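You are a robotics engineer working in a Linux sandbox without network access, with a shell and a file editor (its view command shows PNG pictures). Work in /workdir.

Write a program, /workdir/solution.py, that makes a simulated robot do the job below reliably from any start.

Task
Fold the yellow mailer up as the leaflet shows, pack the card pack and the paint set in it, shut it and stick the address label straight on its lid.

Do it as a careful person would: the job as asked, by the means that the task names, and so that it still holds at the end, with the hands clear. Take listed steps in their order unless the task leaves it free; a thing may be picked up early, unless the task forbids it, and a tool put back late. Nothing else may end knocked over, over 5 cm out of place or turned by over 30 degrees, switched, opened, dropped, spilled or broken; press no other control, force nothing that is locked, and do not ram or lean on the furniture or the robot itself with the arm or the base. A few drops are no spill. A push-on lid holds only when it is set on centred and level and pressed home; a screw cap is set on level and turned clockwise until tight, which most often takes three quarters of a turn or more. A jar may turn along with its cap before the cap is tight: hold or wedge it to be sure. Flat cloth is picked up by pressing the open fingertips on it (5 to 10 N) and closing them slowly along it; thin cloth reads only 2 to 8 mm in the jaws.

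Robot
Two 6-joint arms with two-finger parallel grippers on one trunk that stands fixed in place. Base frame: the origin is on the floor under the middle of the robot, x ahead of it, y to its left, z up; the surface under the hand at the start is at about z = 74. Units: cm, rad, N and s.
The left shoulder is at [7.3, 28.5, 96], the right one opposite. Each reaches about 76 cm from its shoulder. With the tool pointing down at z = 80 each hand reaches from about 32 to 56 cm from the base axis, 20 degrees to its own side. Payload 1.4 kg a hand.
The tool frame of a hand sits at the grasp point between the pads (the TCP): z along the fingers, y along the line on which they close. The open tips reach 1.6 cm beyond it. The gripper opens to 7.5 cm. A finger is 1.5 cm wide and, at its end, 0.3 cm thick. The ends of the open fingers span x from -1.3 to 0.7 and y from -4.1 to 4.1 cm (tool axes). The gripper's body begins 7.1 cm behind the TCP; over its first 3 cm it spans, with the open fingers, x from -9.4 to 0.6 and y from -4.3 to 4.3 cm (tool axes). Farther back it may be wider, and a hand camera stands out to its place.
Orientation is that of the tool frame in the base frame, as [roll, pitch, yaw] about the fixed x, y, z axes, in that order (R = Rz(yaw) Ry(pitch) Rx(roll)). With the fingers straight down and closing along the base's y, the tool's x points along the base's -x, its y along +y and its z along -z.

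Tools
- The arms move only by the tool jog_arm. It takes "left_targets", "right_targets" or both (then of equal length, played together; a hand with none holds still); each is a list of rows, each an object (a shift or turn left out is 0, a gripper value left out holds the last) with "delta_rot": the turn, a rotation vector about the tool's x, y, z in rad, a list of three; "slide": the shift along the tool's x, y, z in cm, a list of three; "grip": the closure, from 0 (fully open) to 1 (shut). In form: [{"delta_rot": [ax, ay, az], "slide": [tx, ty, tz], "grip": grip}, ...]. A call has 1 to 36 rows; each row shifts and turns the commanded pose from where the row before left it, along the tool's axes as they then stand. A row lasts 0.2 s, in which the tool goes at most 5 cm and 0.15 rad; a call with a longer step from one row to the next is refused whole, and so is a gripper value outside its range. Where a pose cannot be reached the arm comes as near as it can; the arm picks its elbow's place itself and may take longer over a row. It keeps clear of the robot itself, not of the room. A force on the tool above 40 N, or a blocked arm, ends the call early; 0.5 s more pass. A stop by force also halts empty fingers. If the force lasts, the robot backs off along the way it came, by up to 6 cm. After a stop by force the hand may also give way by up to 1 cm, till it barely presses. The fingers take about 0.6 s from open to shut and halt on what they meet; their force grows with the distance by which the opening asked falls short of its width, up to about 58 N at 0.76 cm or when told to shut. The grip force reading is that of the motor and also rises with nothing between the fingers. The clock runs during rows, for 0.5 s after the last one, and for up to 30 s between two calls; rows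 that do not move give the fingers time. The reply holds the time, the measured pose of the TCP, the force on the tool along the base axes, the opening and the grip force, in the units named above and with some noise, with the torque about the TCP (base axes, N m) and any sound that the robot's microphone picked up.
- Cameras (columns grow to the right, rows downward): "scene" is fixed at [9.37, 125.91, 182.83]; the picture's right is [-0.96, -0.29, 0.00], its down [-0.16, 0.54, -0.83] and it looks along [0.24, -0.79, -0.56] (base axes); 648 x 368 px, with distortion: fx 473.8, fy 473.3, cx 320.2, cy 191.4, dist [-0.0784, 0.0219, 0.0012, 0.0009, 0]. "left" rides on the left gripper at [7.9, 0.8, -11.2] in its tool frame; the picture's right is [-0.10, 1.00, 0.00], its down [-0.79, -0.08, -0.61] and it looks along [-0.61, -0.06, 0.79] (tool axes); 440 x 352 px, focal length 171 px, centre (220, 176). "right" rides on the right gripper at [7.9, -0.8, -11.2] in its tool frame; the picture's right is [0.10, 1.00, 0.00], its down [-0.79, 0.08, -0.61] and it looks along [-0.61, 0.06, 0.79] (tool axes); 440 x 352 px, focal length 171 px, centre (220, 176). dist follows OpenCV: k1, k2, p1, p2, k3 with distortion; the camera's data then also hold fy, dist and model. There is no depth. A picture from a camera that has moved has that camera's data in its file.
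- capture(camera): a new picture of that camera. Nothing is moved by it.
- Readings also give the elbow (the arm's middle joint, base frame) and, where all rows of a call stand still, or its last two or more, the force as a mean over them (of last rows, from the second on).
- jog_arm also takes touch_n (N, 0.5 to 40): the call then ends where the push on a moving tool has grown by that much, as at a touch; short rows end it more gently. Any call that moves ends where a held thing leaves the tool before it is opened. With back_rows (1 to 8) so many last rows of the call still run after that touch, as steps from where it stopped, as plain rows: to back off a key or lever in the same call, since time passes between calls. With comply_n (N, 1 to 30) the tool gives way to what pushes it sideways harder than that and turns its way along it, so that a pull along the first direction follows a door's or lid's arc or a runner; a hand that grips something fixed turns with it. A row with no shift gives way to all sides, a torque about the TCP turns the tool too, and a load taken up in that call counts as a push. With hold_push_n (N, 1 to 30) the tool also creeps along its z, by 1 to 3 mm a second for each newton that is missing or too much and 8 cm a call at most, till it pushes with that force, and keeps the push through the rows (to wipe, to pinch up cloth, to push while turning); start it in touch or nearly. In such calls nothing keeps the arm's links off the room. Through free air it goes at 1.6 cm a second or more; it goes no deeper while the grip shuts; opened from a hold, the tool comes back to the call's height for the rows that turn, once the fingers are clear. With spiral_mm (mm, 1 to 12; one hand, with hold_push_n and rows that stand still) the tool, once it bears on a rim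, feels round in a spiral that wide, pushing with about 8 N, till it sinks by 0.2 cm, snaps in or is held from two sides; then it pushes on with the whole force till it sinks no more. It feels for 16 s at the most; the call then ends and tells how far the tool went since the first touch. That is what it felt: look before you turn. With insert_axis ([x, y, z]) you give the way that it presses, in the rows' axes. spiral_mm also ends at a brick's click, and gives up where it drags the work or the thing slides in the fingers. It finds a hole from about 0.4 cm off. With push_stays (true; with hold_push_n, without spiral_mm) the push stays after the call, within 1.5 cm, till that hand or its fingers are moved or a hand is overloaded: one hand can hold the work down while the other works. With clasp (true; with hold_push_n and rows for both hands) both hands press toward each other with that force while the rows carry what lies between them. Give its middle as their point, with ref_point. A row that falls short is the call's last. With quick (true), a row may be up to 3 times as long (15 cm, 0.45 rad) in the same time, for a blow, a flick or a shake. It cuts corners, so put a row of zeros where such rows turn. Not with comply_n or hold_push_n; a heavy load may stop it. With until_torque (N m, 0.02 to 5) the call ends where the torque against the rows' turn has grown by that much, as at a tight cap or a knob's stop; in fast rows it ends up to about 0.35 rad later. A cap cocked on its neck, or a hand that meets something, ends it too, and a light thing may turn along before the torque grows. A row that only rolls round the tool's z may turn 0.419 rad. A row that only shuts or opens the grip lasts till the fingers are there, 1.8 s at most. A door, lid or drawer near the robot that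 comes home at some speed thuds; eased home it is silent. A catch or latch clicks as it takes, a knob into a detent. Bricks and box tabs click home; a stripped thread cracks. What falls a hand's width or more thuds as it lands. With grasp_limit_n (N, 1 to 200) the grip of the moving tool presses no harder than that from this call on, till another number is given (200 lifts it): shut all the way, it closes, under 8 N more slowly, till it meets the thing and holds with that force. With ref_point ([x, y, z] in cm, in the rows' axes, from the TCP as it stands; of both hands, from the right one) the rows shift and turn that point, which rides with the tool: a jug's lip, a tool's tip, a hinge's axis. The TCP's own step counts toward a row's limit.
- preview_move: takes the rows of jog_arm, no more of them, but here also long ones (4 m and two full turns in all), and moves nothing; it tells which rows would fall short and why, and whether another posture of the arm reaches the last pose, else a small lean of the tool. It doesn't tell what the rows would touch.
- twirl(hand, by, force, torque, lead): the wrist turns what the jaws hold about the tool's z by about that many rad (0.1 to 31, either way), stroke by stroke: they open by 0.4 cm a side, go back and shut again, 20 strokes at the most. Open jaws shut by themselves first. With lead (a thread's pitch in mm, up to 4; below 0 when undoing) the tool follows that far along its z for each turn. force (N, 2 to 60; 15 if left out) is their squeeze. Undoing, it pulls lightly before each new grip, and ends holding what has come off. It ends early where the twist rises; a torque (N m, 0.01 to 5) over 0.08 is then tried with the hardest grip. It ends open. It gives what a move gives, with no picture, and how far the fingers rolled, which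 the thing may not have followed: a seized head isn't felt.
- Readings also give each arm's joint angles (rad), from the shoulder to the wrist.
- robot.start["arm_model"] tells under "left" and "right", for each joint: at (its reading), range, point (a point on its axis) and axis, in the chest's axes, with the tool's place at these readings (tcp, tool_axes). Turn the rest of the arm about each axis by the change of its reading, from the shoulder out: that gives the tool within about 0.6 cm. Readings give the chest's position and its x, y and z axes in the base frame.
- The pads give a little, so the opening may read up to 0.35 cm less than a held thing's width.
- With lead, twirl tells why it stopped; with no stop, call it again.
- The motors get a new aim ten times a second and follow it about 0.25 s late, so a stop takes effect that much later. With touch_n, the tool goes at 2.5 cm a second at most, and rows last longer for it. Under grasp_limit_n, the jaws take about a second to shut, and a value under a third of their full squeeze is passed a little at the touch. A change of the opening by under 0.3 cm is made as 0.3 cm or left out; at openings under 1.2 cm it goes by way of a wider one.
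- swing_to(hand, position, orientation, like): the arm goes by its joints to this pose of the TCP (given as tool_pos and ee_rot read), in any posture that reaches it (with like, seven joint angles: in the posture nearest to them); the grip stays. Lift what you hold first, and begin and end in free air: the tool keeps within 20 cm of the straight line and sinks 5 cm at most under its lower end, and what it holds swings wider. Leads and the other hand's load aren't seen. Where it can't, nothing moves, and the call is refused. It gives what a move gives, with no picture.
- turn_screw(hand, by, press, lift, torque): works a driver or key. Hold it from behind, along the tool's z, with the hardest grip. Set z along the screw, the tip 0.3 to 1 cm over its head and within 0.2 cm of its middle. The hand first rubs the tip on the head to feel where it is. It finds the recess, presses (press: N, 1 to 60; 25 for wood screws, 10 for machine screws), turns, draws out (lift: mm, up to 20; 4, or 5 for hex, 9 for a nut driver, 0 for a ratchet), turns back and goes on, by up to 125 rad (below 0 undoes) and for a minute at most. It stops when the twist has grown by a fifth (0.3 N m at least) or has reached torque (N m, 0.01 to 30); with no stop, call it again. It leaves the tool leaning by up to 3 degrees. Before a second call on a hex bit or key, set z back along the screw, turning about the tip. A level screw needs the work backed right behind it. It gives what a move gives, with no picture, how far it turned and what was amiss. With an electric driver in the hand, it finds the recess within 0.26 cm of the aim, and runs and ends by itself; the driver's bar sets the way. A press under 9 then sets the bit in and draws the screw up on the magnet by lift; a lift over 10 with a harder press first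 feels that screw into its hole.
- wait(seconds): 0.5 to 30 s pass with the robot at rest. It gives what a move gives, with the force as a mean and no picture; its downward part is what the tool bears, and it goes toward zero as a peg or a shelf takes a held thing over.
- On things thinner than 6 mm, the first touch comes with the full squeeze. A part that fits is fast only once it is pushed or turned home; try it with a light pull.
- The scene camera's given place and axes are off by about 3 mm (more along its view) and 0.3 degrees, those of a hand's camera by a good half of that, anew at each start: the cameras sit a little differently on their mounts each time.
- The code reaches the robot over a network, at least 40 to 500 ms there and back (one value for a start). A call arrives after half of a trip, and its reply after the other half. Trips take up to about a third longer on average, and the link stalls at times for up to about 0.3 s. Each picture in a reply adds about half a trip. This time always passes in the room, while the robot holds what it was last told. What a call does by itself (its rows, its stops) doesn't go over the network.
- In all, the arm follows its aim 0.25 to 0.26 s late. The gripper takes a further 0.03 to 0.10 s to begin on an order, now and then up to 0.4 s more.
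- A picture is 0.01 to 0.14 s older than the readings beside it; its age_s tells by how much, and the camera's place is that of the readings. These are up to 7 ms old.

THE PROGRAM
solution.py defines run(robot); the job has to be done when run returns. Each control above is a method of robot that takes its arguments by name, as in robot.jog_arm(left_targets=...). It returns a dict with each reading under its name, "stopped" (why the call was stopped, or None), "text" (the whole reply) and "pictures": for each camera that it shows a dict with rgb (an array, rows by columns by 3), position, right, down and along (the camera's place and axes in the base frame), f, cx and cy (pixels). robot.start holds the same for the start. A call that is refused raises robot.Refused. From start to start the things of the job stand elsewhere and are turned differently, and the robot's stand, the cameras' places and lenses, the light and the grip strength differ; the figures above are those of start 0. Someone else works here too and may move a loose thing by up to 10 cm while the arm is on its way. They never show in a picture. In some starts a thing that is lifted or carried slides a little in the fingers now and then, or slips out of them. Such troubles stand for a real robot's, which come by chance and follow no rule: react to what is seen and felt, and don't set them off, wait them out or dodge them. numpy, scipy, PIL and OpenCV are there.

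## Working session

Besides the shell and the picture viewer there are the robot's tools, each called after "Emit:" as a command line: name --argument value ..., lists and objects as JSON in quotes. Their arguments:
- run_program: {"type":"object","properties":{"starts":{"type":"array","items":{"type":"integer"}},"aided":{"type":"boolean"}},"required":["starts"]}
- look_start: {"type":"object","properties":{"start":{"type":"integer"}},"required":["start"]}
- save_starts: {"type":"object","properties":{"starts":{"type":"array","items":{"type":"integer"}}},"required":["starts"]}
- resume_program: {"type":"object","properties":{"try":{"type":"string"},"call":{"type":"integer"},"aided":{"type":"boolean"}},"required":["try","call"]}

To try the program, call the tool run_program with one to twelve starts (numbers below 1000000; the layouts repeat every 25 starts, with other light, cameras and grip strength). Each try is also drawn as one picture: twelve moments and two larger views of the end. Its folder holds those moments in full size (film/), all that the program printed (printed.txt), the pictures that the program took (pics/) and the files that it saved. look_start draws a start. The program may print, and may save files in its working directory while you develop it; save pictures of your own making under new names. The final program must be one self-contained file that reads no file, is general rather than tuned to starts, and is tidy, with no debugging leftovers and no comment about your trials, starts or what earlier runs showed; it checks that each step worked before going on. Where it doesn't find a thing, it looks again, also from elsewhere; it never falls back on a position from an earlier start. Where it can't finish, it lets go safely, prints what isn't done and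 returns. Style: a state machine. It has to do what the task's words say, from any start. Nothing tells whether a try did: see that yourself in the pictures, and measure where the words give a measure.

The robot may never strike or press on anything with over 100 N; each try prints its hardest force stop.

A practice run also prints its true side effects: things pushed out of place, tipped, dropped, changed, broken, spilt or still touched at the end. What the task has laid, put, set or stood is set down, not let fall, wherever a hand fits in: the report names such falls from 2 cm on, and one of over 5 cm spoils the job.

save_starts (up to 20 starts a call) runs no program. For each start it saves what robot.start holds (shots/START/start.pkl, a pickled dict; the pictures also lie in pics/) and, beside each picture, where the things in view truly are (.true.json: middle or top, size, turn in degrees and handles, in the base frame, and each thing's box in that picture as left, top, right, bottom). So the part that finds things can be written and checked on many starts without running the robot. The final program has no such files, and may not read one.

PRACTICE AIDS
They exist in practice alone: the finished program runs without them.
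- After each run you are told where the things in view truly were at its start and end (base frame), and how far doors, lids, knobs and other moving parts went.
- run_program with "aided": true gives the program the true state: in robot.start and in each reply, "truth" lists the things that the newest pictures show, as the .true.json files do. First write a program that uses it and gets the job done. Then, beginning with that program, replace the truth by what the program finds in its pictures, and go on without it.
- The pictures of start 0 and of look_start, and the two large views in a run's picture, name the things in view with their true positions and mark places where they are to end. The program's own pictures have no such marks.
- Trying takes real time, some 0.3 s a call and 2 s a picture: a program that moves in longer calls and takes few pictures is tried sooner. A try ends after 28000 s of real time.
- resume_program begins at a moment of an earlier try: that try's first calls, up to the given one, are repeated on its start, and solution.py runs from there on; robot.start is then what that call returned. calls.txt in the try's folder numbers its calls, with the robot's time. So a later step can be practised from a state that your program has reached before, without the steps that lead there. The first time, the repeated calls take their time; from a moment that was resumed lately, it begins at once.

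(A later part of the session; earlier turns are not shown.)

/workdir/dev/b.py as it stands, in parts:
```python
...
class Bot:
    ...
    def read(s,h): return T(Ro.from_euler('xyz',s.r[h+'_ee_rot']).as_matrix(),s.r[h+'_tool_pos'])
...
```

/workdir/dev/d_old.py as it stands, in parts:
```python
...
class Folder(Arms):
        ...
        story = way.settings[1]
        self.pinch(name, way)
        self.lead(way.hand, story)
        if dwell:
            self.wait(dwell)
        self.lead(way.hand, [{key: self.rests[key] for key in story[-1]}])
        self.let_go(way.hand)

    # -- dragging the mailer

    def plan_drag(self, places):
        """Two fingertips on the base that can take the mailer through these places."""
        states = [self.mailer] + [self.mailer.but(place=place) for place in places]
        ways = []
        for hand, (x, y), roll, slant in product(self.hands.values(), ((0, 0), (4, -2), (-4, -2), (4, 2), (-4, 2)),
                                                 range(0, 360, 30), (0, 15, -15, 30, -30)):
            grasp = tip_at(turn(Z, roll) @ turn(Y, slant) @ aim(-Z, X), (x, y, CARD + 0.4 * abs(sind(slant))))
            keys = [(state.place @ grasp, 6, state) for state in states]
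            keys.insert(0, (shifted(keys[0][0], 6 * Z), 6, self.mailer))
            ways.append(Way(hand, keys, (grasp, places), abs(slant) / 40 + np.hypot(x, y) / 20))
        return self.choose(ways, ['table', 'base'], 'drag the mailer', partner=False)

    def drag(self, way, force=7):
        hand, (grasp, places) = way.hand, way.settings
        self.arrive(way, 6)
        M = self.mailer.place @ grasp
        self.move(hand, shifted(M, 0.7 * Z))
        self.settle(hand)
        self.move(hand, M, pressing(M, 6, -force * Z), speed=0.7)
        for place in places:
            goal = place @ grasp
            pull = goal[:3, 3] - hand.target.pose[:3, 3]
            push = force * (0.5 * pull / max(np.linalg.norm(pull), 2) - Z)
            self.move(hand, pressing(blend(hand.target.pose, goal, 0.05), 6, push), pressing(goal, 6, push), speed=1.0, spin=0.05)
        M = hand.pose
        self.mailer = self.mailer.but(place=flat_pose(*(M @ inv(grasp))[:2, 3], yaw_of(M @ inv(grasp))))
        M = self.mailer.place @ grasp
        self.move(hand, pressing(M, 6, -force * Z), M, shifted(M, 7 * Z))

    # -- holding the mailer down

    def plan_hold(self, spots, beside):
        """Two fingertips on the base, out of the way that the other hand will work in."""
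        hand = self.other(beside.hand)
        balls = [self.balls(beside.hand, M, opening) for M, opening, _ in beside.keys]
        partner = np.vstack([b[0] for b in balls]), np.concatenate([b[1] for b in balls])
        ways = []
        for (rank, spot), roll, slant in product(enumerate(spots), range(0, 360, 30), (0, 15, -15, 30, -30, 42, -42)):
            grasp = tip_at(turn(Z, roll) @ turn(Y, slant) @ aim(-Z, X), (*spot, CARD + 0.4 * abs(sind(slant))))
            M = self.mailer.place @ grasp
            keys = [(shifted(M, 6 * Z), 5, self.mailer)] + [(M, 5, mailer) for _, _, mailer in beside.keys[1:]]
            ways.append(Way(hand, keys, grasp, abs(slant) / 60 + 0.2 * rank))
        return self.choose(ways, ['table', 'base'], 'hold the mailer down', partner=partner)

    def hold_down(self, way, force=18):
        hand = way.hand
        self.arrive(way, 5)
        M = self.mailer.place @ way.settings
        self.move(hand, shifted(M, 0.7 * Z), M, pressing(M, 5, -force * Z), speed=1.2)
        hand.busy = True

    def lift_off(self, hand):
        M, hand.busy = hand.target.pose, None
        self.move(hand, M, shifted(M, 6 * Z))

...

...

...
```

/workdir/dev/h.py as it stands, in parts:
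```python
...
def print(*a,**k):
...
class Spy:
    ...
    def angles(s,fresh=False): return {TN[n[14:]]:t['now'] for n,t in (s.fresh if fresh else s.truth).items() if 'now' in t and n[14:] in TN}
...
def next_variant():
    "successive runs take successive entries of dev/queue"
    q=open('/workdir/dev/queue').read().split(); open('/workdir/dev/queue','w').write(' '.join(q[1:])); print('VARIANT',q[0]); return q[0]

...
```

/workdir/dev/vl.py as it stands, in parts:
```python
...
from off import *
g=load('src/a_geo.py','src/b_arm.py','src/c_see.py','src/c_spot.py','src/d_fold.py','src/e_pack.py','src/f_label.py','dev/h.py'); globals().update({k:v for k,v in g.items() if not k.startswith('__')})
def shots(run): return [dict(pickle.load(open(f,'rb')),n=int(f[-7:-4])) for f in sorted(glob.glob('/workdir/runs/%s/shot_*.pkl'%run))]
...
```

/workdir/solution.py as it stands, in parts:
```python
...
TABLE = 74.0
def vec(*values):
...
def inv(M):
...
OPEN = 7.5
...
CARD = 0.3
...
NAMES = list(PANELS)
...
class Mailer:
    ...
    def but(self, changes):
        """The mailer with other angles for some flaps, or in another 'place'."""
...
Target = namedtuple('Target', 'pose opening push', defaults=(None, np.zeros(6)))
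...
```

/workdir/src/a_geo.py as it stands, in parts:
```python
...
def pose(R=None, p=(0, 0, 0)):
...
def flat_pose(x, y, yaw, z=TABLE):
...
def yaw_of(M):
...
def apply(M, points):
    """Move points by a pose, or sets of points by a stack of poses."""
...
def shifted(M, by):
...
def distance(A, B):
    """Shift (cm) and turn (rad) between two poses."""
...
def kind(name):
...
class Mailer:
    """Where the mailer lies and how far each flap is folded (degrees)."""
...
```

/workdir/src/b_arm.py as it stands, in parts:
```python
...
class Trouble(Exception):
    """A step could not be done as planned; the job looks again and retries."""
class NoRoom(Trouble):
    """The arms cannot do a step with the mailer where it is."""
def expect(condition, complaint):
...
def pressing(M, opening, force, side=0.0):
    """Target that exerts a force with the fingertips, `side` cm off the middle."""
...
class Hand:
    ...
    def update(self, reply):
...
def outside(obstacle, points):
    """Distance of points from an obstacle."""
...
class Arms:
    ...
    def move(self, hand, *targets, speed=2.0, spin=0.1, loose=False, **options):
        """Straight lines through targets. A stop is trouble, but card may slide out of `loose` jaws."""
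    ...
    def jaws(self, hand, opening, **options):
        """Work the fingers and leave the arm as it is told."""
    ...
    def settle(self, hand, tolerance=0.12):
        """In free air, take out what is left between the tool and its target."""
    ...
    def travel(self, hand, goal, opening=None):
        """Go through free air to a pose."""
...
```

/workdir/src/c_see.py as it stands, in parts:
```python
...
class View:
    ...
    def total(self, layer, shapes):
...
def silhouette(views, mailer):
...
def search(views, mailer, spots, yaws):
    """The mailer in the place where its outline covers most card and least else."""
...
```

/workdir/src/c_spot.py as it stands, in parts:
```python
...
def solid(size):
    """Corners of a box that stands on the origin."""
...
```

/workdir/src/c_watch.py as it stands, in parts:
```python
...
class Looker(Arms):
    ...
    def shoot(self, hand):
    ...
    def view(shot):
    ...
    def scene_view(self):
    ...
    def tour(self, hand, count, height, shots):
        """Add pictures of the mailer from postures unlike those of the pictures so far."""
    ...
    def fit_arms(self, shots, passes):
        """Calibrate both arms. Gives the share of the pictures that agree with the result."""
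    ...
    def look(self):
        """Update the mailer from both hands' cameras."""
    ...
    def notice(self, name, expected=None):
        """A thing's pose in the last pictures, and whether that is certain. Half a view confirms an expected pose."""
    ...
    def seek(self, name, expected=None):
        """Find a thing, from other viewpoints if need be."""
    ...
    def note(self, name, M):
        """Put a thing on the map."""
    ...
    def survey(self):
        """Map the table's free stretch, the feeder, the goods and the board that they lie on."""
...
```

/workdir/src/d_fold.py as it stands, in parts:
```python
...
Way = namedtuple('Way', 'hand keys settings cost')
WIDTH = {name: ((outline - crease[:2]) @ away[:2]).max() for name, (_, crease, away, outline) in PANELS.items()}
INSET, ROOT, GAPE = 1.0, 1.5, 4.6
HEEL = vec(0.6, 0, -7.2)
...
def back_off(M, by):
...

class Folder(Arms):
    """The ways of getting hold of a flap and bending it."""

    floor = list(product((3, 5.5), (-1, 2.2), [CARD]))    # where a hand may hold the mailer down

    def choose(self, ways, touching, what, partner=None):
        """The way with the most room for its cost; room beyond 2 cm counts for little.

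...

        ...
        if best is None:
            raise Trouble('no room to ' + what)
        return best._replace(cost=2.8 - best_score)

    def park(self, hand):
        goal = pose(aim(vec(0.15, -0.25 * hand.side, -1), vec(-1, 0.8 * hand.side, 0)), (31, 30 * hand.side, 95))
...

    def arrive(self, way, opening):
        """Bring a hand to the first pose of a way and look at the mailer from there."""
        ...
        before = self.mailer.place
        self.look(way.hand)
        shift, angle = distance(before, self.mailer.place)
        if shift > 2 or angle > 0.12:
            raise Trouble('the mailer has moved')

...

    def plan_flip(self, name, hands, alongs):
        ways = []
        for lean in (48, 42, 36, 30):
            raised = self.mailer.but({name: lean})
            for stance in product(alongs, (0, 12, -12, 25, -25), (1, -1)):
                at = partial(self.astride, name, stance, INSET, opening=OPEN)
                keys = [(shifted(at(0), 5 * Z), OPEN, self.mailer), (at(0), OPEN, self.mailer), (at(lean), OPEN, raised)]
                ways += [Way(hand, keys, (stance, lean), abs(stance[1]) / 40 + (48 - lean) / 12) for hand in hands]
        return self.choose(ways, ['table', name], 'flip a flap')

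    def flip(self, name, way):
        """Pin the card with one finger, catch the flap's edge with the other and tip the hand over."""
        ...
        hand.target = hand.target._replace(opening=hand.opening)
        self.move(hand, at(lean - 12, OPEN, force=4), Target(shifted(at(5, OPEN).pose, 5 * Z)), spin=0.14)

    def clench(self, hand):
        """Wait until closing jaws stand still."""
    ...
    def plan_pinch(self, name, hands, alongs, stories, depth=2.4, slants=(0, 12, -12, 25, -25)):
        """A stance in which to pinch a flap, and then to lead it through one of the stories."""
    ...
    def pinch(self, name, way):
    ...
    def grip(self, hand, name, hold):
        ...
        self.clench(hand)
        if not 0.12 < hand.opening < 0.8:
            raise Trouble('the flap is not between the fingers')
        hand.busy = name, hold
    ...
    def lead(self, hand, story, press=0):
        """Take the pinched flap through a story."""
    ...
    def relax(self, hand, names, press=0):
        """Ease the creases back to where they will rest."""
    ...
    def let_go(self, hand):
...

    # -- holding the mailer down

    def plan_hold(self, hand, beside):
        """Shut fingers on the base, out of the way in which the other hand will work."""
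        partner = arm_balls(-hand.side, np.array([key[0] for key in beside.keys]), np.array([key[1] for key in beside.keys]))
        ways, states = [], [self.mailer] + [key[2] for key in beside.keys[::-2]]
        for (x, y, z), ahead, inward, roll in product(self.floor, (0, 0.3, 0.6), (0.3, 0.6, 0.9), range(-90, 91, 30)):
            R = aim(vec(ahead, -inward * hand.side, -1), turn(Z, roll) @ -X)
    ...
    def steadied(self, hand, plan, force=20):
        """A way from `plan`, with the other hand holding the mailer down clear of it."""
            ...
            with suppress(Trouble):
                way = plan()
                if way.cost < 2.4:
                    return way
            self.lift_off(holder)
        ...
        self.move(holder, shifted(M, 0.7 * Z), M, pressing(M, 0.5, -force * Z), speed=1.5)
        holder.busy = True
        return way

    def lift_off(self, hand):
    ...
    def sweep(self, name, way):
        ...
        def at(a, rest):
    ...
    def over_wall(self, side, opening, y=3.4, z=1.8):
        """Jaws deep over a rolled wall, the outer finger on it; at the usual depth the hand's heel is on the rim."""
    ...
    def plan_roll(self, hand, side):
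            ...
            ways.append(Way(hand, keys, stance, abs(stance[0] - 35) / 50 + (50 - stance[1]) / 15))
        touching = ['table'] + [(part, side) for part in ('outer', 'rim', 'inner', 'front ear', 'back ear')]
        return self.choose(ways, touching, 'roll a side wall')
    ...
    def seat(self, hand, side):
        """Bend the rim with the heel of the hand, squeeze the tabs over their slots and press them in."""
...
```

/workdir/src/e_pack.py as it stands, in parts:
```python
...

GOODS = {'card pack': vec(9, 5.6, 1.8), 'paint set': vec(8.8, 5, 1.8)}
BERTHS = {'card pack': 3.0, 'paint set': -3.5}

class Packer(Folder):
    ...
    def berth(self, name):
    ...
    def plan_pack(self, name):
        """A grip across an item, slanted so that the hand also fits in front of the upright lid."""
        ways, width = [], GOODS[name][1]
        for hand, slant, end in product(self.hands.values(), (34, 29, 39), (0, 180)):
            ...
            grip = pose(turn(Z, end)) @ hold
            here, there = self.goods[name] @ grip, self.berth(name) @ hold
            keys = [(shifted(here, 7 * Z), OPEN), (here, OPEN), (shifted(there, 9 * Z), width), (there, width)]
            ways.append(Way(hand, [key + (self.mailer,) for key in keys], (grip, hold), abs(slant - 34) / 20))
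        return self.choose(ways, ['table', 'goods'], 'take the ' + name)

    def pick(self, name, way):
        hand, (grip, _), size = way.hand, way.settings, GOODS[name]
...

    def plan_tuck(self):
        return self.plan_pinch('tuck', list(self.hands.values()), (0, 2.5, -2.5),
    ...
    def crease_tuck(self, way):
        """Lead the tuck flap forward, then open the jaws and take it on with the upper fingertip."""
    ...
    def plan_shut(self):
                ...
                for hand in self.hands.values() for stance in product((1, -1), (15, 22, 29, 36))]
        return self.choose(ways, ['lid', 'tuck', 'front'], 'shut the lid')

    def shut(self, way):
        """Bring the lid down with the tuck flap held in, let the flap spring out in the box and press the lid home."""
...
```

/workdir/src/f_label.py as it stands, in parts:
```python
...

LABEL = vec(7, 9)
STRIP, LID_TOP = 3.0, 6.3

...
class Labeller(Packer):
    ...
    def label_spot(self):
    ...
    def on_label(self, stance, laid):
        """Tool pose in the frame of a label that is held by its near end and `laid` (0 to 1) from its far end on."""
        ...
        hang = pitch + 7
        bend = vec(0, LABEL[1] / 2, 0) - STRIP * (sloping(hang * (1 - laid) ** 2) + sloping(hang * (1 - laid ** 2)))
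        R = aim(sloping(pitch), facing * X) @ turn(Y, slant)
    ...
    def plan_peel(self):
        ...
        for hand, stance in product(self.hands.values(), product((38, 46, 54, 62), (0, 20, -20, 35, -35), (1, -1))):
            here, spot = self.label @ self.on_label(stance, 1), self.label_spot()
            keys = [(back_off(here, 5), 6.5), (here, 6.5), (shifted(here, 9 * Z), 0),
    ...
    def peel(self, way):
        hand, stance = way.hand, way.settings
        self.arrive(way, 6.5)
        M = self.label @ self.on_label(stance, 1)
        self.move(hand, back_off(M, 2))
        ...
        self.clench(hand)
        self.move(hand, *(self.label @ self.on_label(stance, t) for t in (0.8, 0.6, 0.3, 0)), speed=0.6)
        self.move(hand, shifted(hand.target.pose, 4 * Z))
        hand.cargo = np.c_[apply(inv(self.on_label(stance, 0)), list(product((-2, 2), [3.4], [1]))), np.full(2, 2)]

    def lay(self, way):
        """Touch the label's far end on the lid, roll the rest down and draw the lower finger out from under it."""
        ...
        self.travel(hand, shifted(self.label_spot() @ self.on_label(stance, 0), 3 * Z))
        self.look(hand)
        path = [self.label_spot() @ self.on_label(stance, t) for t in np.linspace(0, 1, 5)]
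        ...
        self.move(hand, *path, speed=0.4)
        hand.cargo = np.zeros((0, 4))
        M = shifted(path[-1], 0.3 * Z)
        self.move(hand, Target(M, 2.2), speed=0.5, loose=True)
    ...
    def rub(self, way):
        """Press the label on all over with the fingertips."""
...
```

```bash
cd /workdir; cat > dev/ed.py <<'E'
def sub(f,*pairs):
    f='/workdir/'+f; s=open(f).read()
    for a,b in pairs:
        assert s.count(a)==1,(f,a,s.count(a)); s=s.replace(a,b)
    open(f,'w').write(s)
def cut(f,a,b,new=''):
    f='/workdir/'+f; s=open(f).read(); i=s.index(a); j=s.index(b,i) if b else len(s); open(f,'w').write(s[:i]+new+s[j:])
E
python3 - <<'E'
import sys; sys.path.insert(0,'dev')
from ed import *
cut('src/d_fold.py',"    def park(self","    def arrive(")
sub('src/d_fold.py',("class Folder(Arms):","class Folder(Looker):"),("raise Trouble('no room to ' + what)","raise NoRoom('no room to ' + what)"),("self.look(way.hand)","self.look()"),
("""        if shift > 2 or angle > 0.12:
            raise Trouble('the mailer has moved')""","        expect(shift < 2 and angle < 0.12, 'the mailer has moved')"),
("""        if not 0.12 < hand.opening < 0.8:
            raise Trouble('the flap is not between the fingers')""","        expect(0.12 < hand.opening < 0.8, 'the flap is not between the fingers')"),
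('''    floor = list(product((3, 5.5), (-1, 2.2), [CARD]))    # where a hand may hold the mailer down

''','''    def planned(self, plan, *arguments):
        """A way from a planning method, which is kept in case the mailer has to be moved for it."""
        self.last_plan = partial(plan, *arguments), self.mailer
        return plan(*arguments)

'''),
("def plan_flip(self, name, hands, alongs):\n        ways = []","def plan_flip(self, name):\n        ways = []"),
("product(alongs, (0, 12, -12, 25, -25), (1, -1)):\n                at = partial(self.astride","product(ALONG[kind(name)], (0, 12, -12, 25, -25), (1, -1)):\n                at = partial(self.astride"),
("ways += [Way(hand, keys, (stance, lean), abs(stance[1]) / 40 + (48 - lean) / 12) for hand in hands]","ways += [Way(hand, keys, (stance, lean), abs(stance[1]) / 40 + (48 - lean) / 12) for hand in self.hands.values()]"),
("HEEL = ","ALONG = {'front': (-4.5, 4.5, -7, 7), 'back ear': (0, 1, -1), 'inner': (0, 2, -2)}    # where to take hold of a flap\nHEEL = "),
("Target(shifted(at(5, OPEN).pose, 5 * Z)), spin=0.14)\n","Target(shifted(at(5, OPEN).pose, 5 * Z)), spin=0.14)\n        self.mailer = self.mailer.but({name: max(rest + 8, FLIPPED)})\n"),
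("INSET, ROOT, GAPE = 1.0, 1.5, 4.6","INSET, ROOT, GAPE, FLIPPED = 1.0, 1.5, 4.6, 21"),
("""        for (x, y, z), ahead, inward, roll in product(self.floor, (0,""","""        floor = product([3.2], (-1, -2.8), [CARD + 1.8]) if self.aboard else product((3, 5.5), (-1, 2.2), [CARD])
        for (x, y, z), ahead, inward, roll in product(floor, (0,"""),
("Shut fingers on the base, out","Shut fingers on the base or the goods, out"),
("""        way = plan()
        hold = self.plan_hold(holder, way)
""","""        hold = self.planned(lambda: self.plan_hold(holder, plan()))
"""),
("        holder.busy = True\n        return way\n","        holder.busy = True\n        return self.planned(plan)\n"),
)
cut('src/d_fold.py',"    # -- holding the mailer down","    def plan_hold",'''    # -- dragging the mailer

    def crowding(self, places, margin):
        """How badly the mailer would lack a margin from what stands round it, at each of some places."""
        allowance = {'table': 99, 'trunk': 6, 'leaflet': margin - 0.7, 'feeder': -0.2 * margin}
        room = np.min([outside(obstacle, GRID + (TABLE + 0.5) * Z) + allowance.get(name, 0)
                       for name, obstacle in self.obstacles.items()], 0)
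        frames, marks = inv(self.mailer.place) @ self.mailer.frames, np.flatnonzero(ON_CREASE < 0)[::4]
        outline = np.r_[apply(frames[OWNER[marks]], MARK[marks, None])[:, 0], np.unique(apply(frames, CORNERS).reshape(-1, 3), axis=0)]
        cells = np.moveaxis(apply(places, outline)[..., :2] - GRID[0, 0, :2], -1, 0)
        lack = np.maximum(margin - map_coordinates(room, cells, order=1, mode='nearest', prefilter=False), 0) ** 2
        sides = [lack[..., outline[:, 0] * side > 0].max(-1) for side in (1, -1)]
        return sum(sides) + 3 * np.maximum(self.table_edge + 5.5 - places[..., 0, 3], 0) ** 2

    def work_places(self):
        """Places for the mailer that differ from one another, the most promising first."""
        options = np.array(list(product(np.arange(34, 47), np.arange(-14, 15), np.arange(-120, -59, 5))), float)
        places = flat_pose(*options.T)
        costs = np.sum(((options - (39.5, 0, -90)) / (1.5, 5, 9)) ** 2, 1) + 0.4 * self.crowding(places, 3.5) + 9 * self.crowding(places, 0.5)
        for _ in range(16):
            best = costs.argmin()
            yield places[best]
            costs[np.all(np.abs(options - options[best]) < (1.5, 2.5, 7), 1)] = np.inf

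    def slide_path(self, goal):
        """Places through which the mailer can slide to a goal."""
        origin, steps = vec(*goal[:2, 3], yaw_of(goal)) - (14, 24, 180), vec(2, 2, 10)
        cells = np.moveaxis(np.indices((17, 25, 37)), 0, -1)
        places = flat_pose(*np.moveaxis(origin + steps * cells, -1, 0))
        tolls = np.array([self.crowding(layer, 1.5) for layer in places])
        moves = np.linalg.norm(np.moveaxis(np.indices((3, 3, 3)) - 1, 0, -1), axis=-1)
        to_go = np.where(np.all(cells == (7, 12, 18), -1), 0, 1e6)
        for _ in range(45):
            to_go = np.minimum(to_go, grey_erosion(to_go, structure=-moves, mode='nearest') + tolls)
        here = vec(*self.mailer.place[:2, 3], origin[2] + (yaw_of(self.mailer.place) - origin[2]) % 360)
        cell, path = np.clip(np.round((here - origin) / steps), 0, cells[-1, -1, -1]).astype(int), []
        while to_go[tuple(cell)] > 0:
            costs = np.pad(to_go, 1, constant_values=1e7)[tuple(slice(i, i + 3) for i in cell)] + moves + 1e7 * (moves == 0)
            cell = cell + np.unravel_index(costs.argmin(), moves.shape) - 1
            path.append(places[tuple(cell)])
        return path[::-2][::-1] or [goal]

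    def plan_drag(self, name, path):
        """A pinch on a flap that takes the mailer along as much of a path as it can."""
        counts = sorted({int(np.ceil(len(path) * share)) for share in (1, 0.7, 0.45, 0.2)}, reverse=True)
        way = self.plan_pinch(name, self.hands.values(), ALONG[kind(name)][:2], [[{'place': M} for M in path[:n]] for n in counts])
        return way._replace(cost=way.cost + 2 * (1 - len(way.settings[-1]) / len(path)))

    def imagine(self, mailer, plan, *arguments):
        """The way that a planning method would give with the mailer in another state, or None."""
        real, self.mailer = self.mailer, mailer
        try:
            return plan(*arguments)
        except NoRoom:
            return None
        finally:
            self.mailer = real

    # -- holding the mailer down

''')
sub('src/e_pack.py',("GOODS = {'card pack': vec(9, 5.6, 1.8), 'paint set': vec(8.8, 5, 1.8)}\n",""),("ways, width = [], GOODS[name][1]","ways, width = [], SIZES[name][1]"),
("here, there = self.goods[name] @ grip","here, there = self.things[name] @ grip"),("['table', 'goods'], 'take the '","['table', 'board', *GOODS], 'take the '"))
cut('src/e_pack.py',"    def pick(self","    def plan_tuck",'''    def approach(self, name, way):
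        """Bring a hand to a thing and find that thing again from there."""
        self.arrive(way, way.keys[0][1])
        M, certain = self.notice(name, self.things[name])
        expect(certain and distance(M, self.things[name])[0] < 2, 'the %s is not where it was' % name)
        self.note(name, M)

    def take_up(self, name, hand, grip, balls):
        """Note that a hand carries a thing; `balls` cover it in its own frame."""
        self.carried[hand] = name, grip, self.things.pop(name) @ grip
        self.obstacles.pop(name, None)
        hand.cargo = np.c_[apply(inv(grip), balls), np.full(len(balls), 2)]

    def hand_over(self, hand):
        hand.cargo = np.zeros((0, 4))
        del self.carried[hand]

    def pick(self, name, way):
        hand, (grip, _), width = way.hand, way.settings, SIZES[name][1]
        self.approach(name, way)
        M = self.things[name] @ grip
        self.move(hand, shifted(M, 2.5 * Z))
        self.settle(hand)
        self.move(hand, M, speed=0.8)
        self.jaws(hand, 0, grasp_limit_n=30)
        self.clench(hand)
        expect(abs(hand.opening - width) < 0.6, 'the %s is not between the fingers' % name)
        self.take_up(name, hand, grip, list(product((-3, 0, 3), (-width / 4, width / 4), [0.9])))
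        self.move(hand, shifted(M, 3.5 * Z))

    def set_down(self, hand, M):
        self.move(hand, shifted(M, 2.5 * Z), pressing(M, 0, -4 * Z), speed=1.2)
        width = hand.opening
        self.hand_over(hand)
        self.jaws(hand, width + 0.9)
        self.move(hand, Target(M, width + 0.9), back_off(M, 2.5), shifted(back_off(M, 7), 4 * Z))

    def stow(self, name, hand, hold):
        """Set the item in the jaws down in its berth; `hold` is the tool's pose in the item's frame."""
        ahead = self.mailer.place[:3, 1]
        self.travel(hand, shifted(self.berth(name) @ hold, 9 * Z - 4 * ahead))
        self.look()
        M = self.berth(name) @ hold
        above = shifted(M, 8 * Z - 0.7 * ahead)
        (self.move if distance(above, hand.pose)[0] < 5 else self.travel)(hand, above)
        self.settle(hand)
        self.set_down(hand, M)

''')
sub('src/f_label.py',("LABEL = vec(7, 9)\nSTRIP, LID_TOP = 3.0, 6.3","STRIP = SIZES['label'][1] / 3"),("vec(0, LABEL[1] / 2, 0)","1.5 * STRIP * Y"),
("here, spot = self.label @","here, spot = self.things['label'] @"),("        self.arrive(way, 6.5)\n        M = self.label @ self.on_label(stance, 1)","        self.approach('label', way)\n        label = self.things['label']\n        M = label @ self.on_label(stance, 1)"),
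("""        self.move(hand, *(self.label @ self.on_label(stance, t) for t in (0.8, 0.6, 0.3, 0)), speed=0.6)
        self.move(hand, shifted(hand.target.pose, 4 * Z))
        hand.cargo = np.c_[apply(inv(self.on_label(stance, 0)), list(product((-2, 2), [3.4], [1]))), np.full(2, 2)]
""","""        self.move(hand, *(label @ self.on_label(stance, t) for t in (0.8, 0.6, 0.3, 0)), speed=0.6)
        self.move(hand, shifted(hand.target.pose, 4 * Z))
        self.take_up('label', hand, self.on_label(stance, 0), [(-2, 3.4, 1), (2, 3.4, 1)])
"""),("self.look(hand)","self.look()"),("        hand.cargo = np.zeros((0, 4))\n","        self.hand_over(hand)\n"))
E
cat > src/g_job.py <<'E'


# ---------------------------------------------------------------- the job

RIGHT, LEFT = 1, -1
HANDLES = ['front', *product(('inner', 'back ear'), (RIGHT, LEFT))]
SIDE_PARTS = ('outer', 'rim', 'inner', 'front ear', 'back ear')


class Job(Labeller):
    """The states of the job. Each does nothing that is done already, and raises Trouble if it did not work."""

    def angle(self, name):
        return self.mailer.angles[name]

    def hand_at(self, side):
        """The hand next to a side of the mailer."""
        return self.hands[-side]

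    def park_both(self):
        for hand in sorted(self.hands.values(), key=lambda hand: -hand.pose[2, 3]):
            self.park(hand)

    # -- getting ready

    def find_mailer(self):
        self.park_both()
        views = [self.view(self.shoot(hand)) for hand in self.hands.values()] + [self.scene_view()]
        self.mailer = search(views, Mailer(np.eye(4)), list(product((30, 40, 50), (-15, -5, 5, 15))), range(0, 360, 20))
        shapes = apply(self.mailer.frames, CORNERS)
        expect(silhouette(views, self.mailer) > 0.3 * sum(view.total(view.clear, shapes) for view in views) + 500,
               'the flat mailer is not to be seen')

    def calibrate(self):
        """Picture the flat mailer from high up, map the table, then go on from lower down."""
        shots = [self.shoot(hand) for hand in self.hands.values()]
        for count, height, passes in ((3, 14, (True, False)), (7, 5, (True, False))):
            for hand in self.hands.values():
                self.tour(hand, count, height, shots)
            shots += [self.shoot(hand) for hand in self.hands.values()]
            expect(self.fit_arms(shots, passes) > 0.8, 'the mailer moved while it was being measured')
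            self.survey()
            self.park_both()

    def rehearse(self):
        """Plan the most cramped moves of the folding."""
        for side in (RIGHT, LEFT):
            for name in product(('back ear', 'inner'), [side]):
                self.plan_flip(name)
        creased = {'front': 70, **dict.fromkeys(product(('back ear', 'inner'), (RIGHT, LEFT)), 65)}
        self.mailer = self.mailer.but(creased)
        self.plan_hoist()
        for side in (RIGHT, LEFT):
            self.mailer = self.mailer.but({'front': 89, 'back': 89, ('outer', side): 50, ('inner', side): 43,
                                           ('front ear', side): 89, ('back ear', side): 89})
            self.plan_roll(self.hand_at(side), side)
        return True

    def place_mailer(self):
        """Drag the mailer to where the plan that wants room is possible."""
        plan, mailer = self.last_plan or (self.rehearse, self.mailer)
        places = list(self.work_places())
        goal = next((M for M in places if self.imagine(mailer.but({'place': M}), plan)), places[0])
        for _ in range(8):
            shift, angle = distance(self.mailer.place, goal)
            if shift < 0.9 and angle < 0.05:
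                return
            self.drag(self.slide_path(goal))
        raise Trouble('the mailer does not follow')

    def drag(self, path):
        """Pull the mailer along a path by the flap that serves best."""
        costs = {}
        for name in HANDLES:
            flat = self.angle(name) < FLIPPED - 4
            if name in self.locked and name != 'front' or flat and not self.imagine(self.mailer, self.plan_flip, name):
                continue
            way = self.imagine(self.mailer.but({name: FLIPPED}) if flat else self.mailer, self.plan_drag, name, path)
            if way:
                costs[name] = way.cost + 0.7 * flat
                if costs[name] < 3:
                    break
        expect(costs, 'no flap to drag the mailer by')
        name = min(costs, key=costs.get)
        self.loosen(name)
        way = self.plan_drag(name, path)
        self.pinch(name, way)
        self.lead(way.hand, way.settings[-1], press=1)
        self.relax(way.hand, [name], 1)
        self.let_go(way.hand)
        self.look()

    # -- folding

    def loosen(self, name):
        """Get a flap's edge off the table."""
        if self.angle(name) < FLIPPED - 4:
            way = self.planned(self.plan_flip, name)
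            self.arrive(way, OPEN)
            for _ in range(4):
                self.flip(name, way)
                self.look()
                if self.angle(name) >= FLIPPED - 4:
                    return
            raise Trouble('a flap does not come off the table')

    def crease(self, name):
        """Bend a flap well past upright, so that it stays half up."""
        if self.angle(name) < 50:
            self.loosen(name)
            goals = (120, 110, 100) if name == 'front' else (140, 132, 124, 116)
            way = self.planned(self.plan_pinch, name, self.hands.values(), ALONG[kind(name)][:2 + (name != 'front')],
                               [[{name: angle}] for angle in goals])
            self.pinch(name, way)
            self.lead(way.hand, way.settings[-1], press=5.5)
            self.relax(way.hand, [name], 3)
            self.let_go(way.hand)
            self.look()
            expect(self.angle(name) > 42, 'a flap has not taken its crease')

    def held(self, hand, plan, *arguments):
        """A way for one hand while the other holds the mailer: by its finished wall if it has one."""
        if self.locked and not self.aboard:
            self.hold_wall(RIGHT)
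            return self.planned(plan, *arguments)
        return self.steadied(hand, partial(plan, *arguments), 15 if self.aboard else 20)

    def push_up(self, name, side, angle, spot, wanted):
        """Sweep a flap round until it stays at the wanted angle, or nearly."""
        for _ in range(2):
            if self.angle(name) < wanted:
                self.sweep(name, self.held(self.hand_at(side), self.plan_sweep, name, self.hand_at(side), angle, spot))
                self.look()
        expect(self.angle(name) > wanted - 9, 'a flap does not stay up')

    def stand_front(self):
        self.push_up('front', RIGHT, 160, (-4, 4.8), 79)

    def fold_ears(self, side):
        self.push_up(('front ear', side), side, 148, (-0.4 * side, 4), 80)
        self.push_up(('back ear', side), side, 152, (0, 4), 82)

    def raise_side(self, side):
        hand, outer, inner = self.hand_at(side), ('outer', side), ('inner', side)
        if self.angle(outer) < 35:
            stories = [[{outer: 48, inner: angle - 48}, {outer: 96, inner: angle - 96}] for angle in (120, 108, 96)]
            way = self.held(hand, self.plan_pinch, inner, [hand], (0, 2 * side, -2 * side), stories, 2.4, side * vec(0, 12, 25, 35, 45))
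            self.pinch(inner, way)
            self.lead(hand, way.settings[-1])
            self.relax(hand, [outer, inner])
            self.let_go(hand)
            self.look()
            expect(self.angle(outer) >= 35, 'a side wall does not stay up')

    def plan_hoist(self):
        now = self.angle('back')
        goals = [angle for angle in (95, 87, 79, 71, 62, 54) if now + 35 < angle < now + 65 or now > 37 and angle == 95]
        return self.plan_pinch(('back ear', LEFT), [self.hand_at(LEFT)], (-1, 0), [[{'back': angle}] for angle in goals],
                               2.8, (0, 10, 20, 30, 40, 50))

    def raise_back(self):
        """One hand holds the front wall upright; the other hoists the back wall by its ear, and keeps hold."""
        hand, helper, ear = self.hand_at(LEFT), self.hand_at(RIGHT), ('back ear', LEFT)
        if hand.busy:
            self.lift_off(hand)
        brace = self.planned(self.plan_pinch, 'front', [helper], [-5], [[{'front': 89}]], 2.4, (-15, -25))
        self.pinch('front', brace)
        self.lead(helper, brace.settings[-1], press=3)
        self.lead(helper, [{}], press=10)
        for _ in range(6):
            way = self.planned(self.plan_hoist)
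            self.pinch(ear, way)
            if way.settings[-1][0]['back'] > 90:
                break
            self.lead(hand, way.settings[-1], press=3)
            self.relax(hand, ['back', ear], 2)
            self.let_go(hand)
            self.look()
        else:
            raise Trouble('the back wall does not come up')
        self.lead(hand, [{}], press=4)
        self.relax(helper, ['front'], 2)
        self.let_go(helper)
        self.park(helper)
        self.lead(hand, way.settings[-1], press=4)
        self.lead(hand, [{'back': 97}], press=9)
        self.mailer = self.mailer.but({'back': 90})

    def roll_side(self, side):
        """Roll a side wall over its ears and click its tabs home; the other hand holds the back wall or the other side."""
        hand, helper = self.hand_at(side), self.hand_at(-side)
        if side == RIGHT:
            self.lead(helper, [{'back': 88}], press=9)
        else:
            self.hold_wall(RIGHT)
        self.roll(side, self.planned(self.plan_roll, hand, side))
        if side == RIGHT:
            self.jaws(hand, 1.5)
            self.lead(helper, [{'back': 97}], press=9)
        self.seat(hand, side)
        parts = ['front', 'back', *product(SIDE_PARTS, [side])]
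        self.locked.update(parts)
        self.mailer = self.mailer.but(dict.fromkeys(parts, 90))
        self.let_go(helper)
        self.clasp_wall(side)
        if side == LEFT:
            self.let_go(hand)
        self.look()

    def clasp_wall(self, side):
        hand = self.hand_at(side)
        self.move(hand, Target(self.over_wall(side, 1, 1, 3.5), 1.8), loose=True)
        self.move(hand, pressing(self.over_wall(side, 0.9, 1, 3.5), 0, -5 * Z), loose=True)
        hand.busy = True

    def hold_wall(self, side):
        if not self.hand_at(side).busy:
            self.arrive(Way(self.hand_at(side), [[self.over_wall(side, 1, 1, 9)]], None, 0), 3)
            self.move(self.hand_at(side), self.over_wall(side, 1, 1, 8), self.over_wall(side, 1, 1, 3.5), speed=1)
            self.clasp_wall(side)

    # -- packing, shutting and labelling

    def in_box(self, name, M):
        return np.all(np.abs(apply(inv(self.mailer.place) @ M, solid(SIZES[name]))[:, :2]) < (9.2, 6.4))

    def pack(self, name):
        self.note(name, self.seek(name, self.things.get(name)))
        if not self.in_box(name, self.things[name]):
            way = self.planned(self.plan_pack, name)
            self.pick(name, way)
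            self.stow(name, way.hand, way.settings[1])
            self.look()
            self.note(name, self.seek(name, self.berth(name)))
            expect(self.in_box(name, self.things[name]), 'the %s is not in the box' % name)
        self.aboard[name] = inv(self.mailer.place) @ self.things.pop(name)
        del self.obstacles[name]

    def fold_wing(self, side):
        self.push_up(('wing', side), side, 156, (side, 4), 86)
        if self.hand_at(-side).busy:
            self.lift_off(self.hand_at(-side))

    def fold_tuck(self):
        if self.angle('tuck') < 45:
            self.crease_tuck(self.planned(self.plan_tuck))
            self.look()
            expect(self.angle('tuck') > 40, 'the tuck flap has not taken its crease')

    def shut_lid(self):
        self.shut(self.planned(self.plan_shut))
        self.park_both()
        self.look()
        expect(self.angle('lid') > 82, 'the lid does not stay shut')
        self.locked.update(NAMES)
        self.mailer = self.seen = self.mailer.but({'lid': 90, 'tuck': 90})

    def stick_label(self):
        self.note('label', self.seek('label', self.things.get('label')))
        if not self.on_lid(self.things['label']):
            way = self.planned(self.plan_peel)
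            self.peel(way)
            self.lay(way)
            self.look()
            self.note('label', self.seek('label', self.label_spot()))
            expect(self.on_lid(self.things['label']), 'the label is not on the lid')
        self.aboard['label'] = inv(self.mailer.place) @ self.things.pop('label')

    def on_lid(self, M):
        return distance(M, self.label_spot())[0] < 5

    def press_label(self):
        self.rub(self.planned(self.plan_rub))
        self.park_both()
        self.look()
        expect(self.on_lid(self.seek('label', self.mailer.place @ self.aboard['label'])), 'the label has come off')

    # -- after trouble

    def free_hands(self):
        """Put back what is carried, let go of the mailer and park."""
        for hand, (name, _, source) in list(self.carried.items()):
            if name != 'label' and hand.opening > 3:
                with suppress(Trouble):
                    self.travel(hand, shifted(source, 3.5 * Z))
                    self.set_down(hand, source)
            if hand in self.carried:
                self.hand_over(hand)
        for hand in sorted(self.hands.values(), key=lambda hand: hand.busy is not None):
            M, hand.busy = hand.pose, None
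            if M[2, 3] < TABLE + 19:
                opening = min(hand.opening + 1.5, OPEN)
                with suppress(Trouble):
                    self.move(hand, Target(M, hand.opening), Target(M, opening), loose=True, grasp_limit_n=200)
                    self.move(hand, back_off(M, 4), shifted(back_off(M, 5), 4 * Z), speed=1.2, loose=True)
        self.park_both()

    def recover(self):
        self.free_hands()
        if self.board is not None:
            self.unsure = np.maximum(self.unsure, 14)
            self.look()


# Each state: what it does, to what, and the state to go back to after trouble.
State = namedtuple('State', 'action arguments back')
STATES = {
    'find the mailer': State(Job.find_mailer, [], None),
    'calibrate the arms': State(Job.calibrate, [], 'find the mailer'),
    'place the mailer': State(Job.place_mailer, [], None),
    'crease the front wall': State(Job.crease, ['front'], None),
    'crease the right back ear': State(Job.crease, [('back ear', RIGHT)], None),
    'crease the left back ear': State(Job.crease, [('back ear', LEFT)], None),
    'crease the right inner wall': State(Job.crease, [('inner', RIGHT)], None),
    'crease the left inner wall': State(Job.crease, [('inner', LEFT)], None),
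    'stand the front wall up': State(Job.stand_front, [], None),
    'fold the right ears in': State(Job.fold_ears, [RIGHT], None),
    'raise the right wall': State(Job.raise_side, [RIGHT], None),
    'raise the back wall': State(Job.raise_back, [], None),
    'roll the right wall over': State(Job.roll_side, [RIGHT], 'raise the back wall'),
    'fold the left ears in': State(Job.fold_ears, [LEFT], None),
    'raise the left wall': State(Job.raise_side, [LEFT], None),
    'roll the left wall over': State(Job.roll_side, [LEFT], None),
    'pack the card pack': State(Job.pack, ['card pack'], None),
    'pack the paint set': State(Job.pack, ['paint set'], None),
    'fold the right wing': State(Job.fold_wing, [RIGHT], None),
    'fold the left wing': State(Job.fold_wing, [LEFT], None),
    'fold the tuck flap': State(Job.fold_tuck, [], None),
    'shut the lid': State(Job.shut_lid, [], None),
    'stick the label on': State(Job.stick_label, [], None),
    'press the label down': State(Job.press_label, [], None)}
TRIES = 5


def work(job, state):
    """Run the machine from a state on. Gives the states that are left undone."""
    order, failures, trouble = list(STATES), Counter(), None
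    while state:
        action, arguments, back = STATES[state]
        try:
            if trouble:
                job.recover()
                if isinstance(trouble, NoRoom):
                    job.place_mailer()
                trouble = None
            action(job, *arguments)
            state = dict(zip(order, order[1:])).get(state)
        except (Trouble, job.robot.Refused) as error:
            print('Could not %s: %s.' % (state, error))
            failures[state] += 1
            if failures[state] >= TRIES:
                return order[order.index(state):]
            trouble, state = error, back or state
    return []


def run(robot):
    job = Job(robot)
    undone = work(job, next(iter(STATES)))
    if undone:
        with suppress(Trouble, robot.Refused):
            job.free_hands()
        print('Not done: %s.' % ', '.join(undone))
    else:
        print('The mailer is folded, packed, shut and labelled.')
E
python3 - <<'E'
import sys; sys.path.insert(0,'/workdir/dev')
from ed import *
sub('src/d_fold.py',("    def planned(self","    last_plan = rests = None\n\n    def planned(self"))
E
```

```text
(no output)
```

```bash
cd /workdir; ls; ls src dev; wc -l src/*.py; cat dev/mk; cat dev/o
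```

```text
dev
pics
runs
shots
solution.py
src
start0
v
dev:
b.py
build.sh
c1.py
cal.pkl
cal.py
cal2.py
cal68.pkl
colfit.py
colfit2.py
colfit3.py
d_old.py
e1.py
e10.py
e2.py
e3.py
e4.py
e5.py
e6.py
e7.py
e8.py
e9.py
ed.py
flat.py
geo.py
h.py
hj.py
k.py
kin0.py
lab.py
lay.py
lay2.py
lg
mk
mk.sh
mont.py
o
off.py
offrun.py
queue
rect.py
sm.py
src_bak1
src_bak2
src_bak3
stiff.py
t1.py
t2.py
t3.py
t4.py
t5.py
t6.py
t7.py
t8.py
tab.py
u.py
vl.py
x1.py
x2.py
x3.py
x4.py
x5.py
x6.py
x7.py
x8.py
x9.py

src:
a_geo.py
b_arm.py
c_see.py
c_spot.py
c_watch.py
d_fold.py
e_pack.py
f_label.py
g_job.py
   319 src/a_geo.py
   286 src/b_arm.py
   309 src/c_see.py
    83 src/c_spot.py
   167 src/c_watch.py
   464 src/d_fold.py
   139 src/e_pack.py
    80 src/f_label.py
   365 src/g_job.py
  2212 total
#!/bin/bash
cd /workdir; cat src/a_geo.py src/b_arm.py src/d_fold.py src/e_pack.py src/f_label.py dev/h.py dev/hj.py "$@" > solution.py; python3 -c "import ast;ast.parse(open('solution.py').read())"
#!/bin/bash
cd /workdir/dev; python3 offrun.py src/a_geo.py src/b_arm.py src/d_fold.py src/e_pack.py src/f_label.py dev/h.py dev/hj.py dev/$1 2>&1 | grep -v '^#' | cut -c1-260
```

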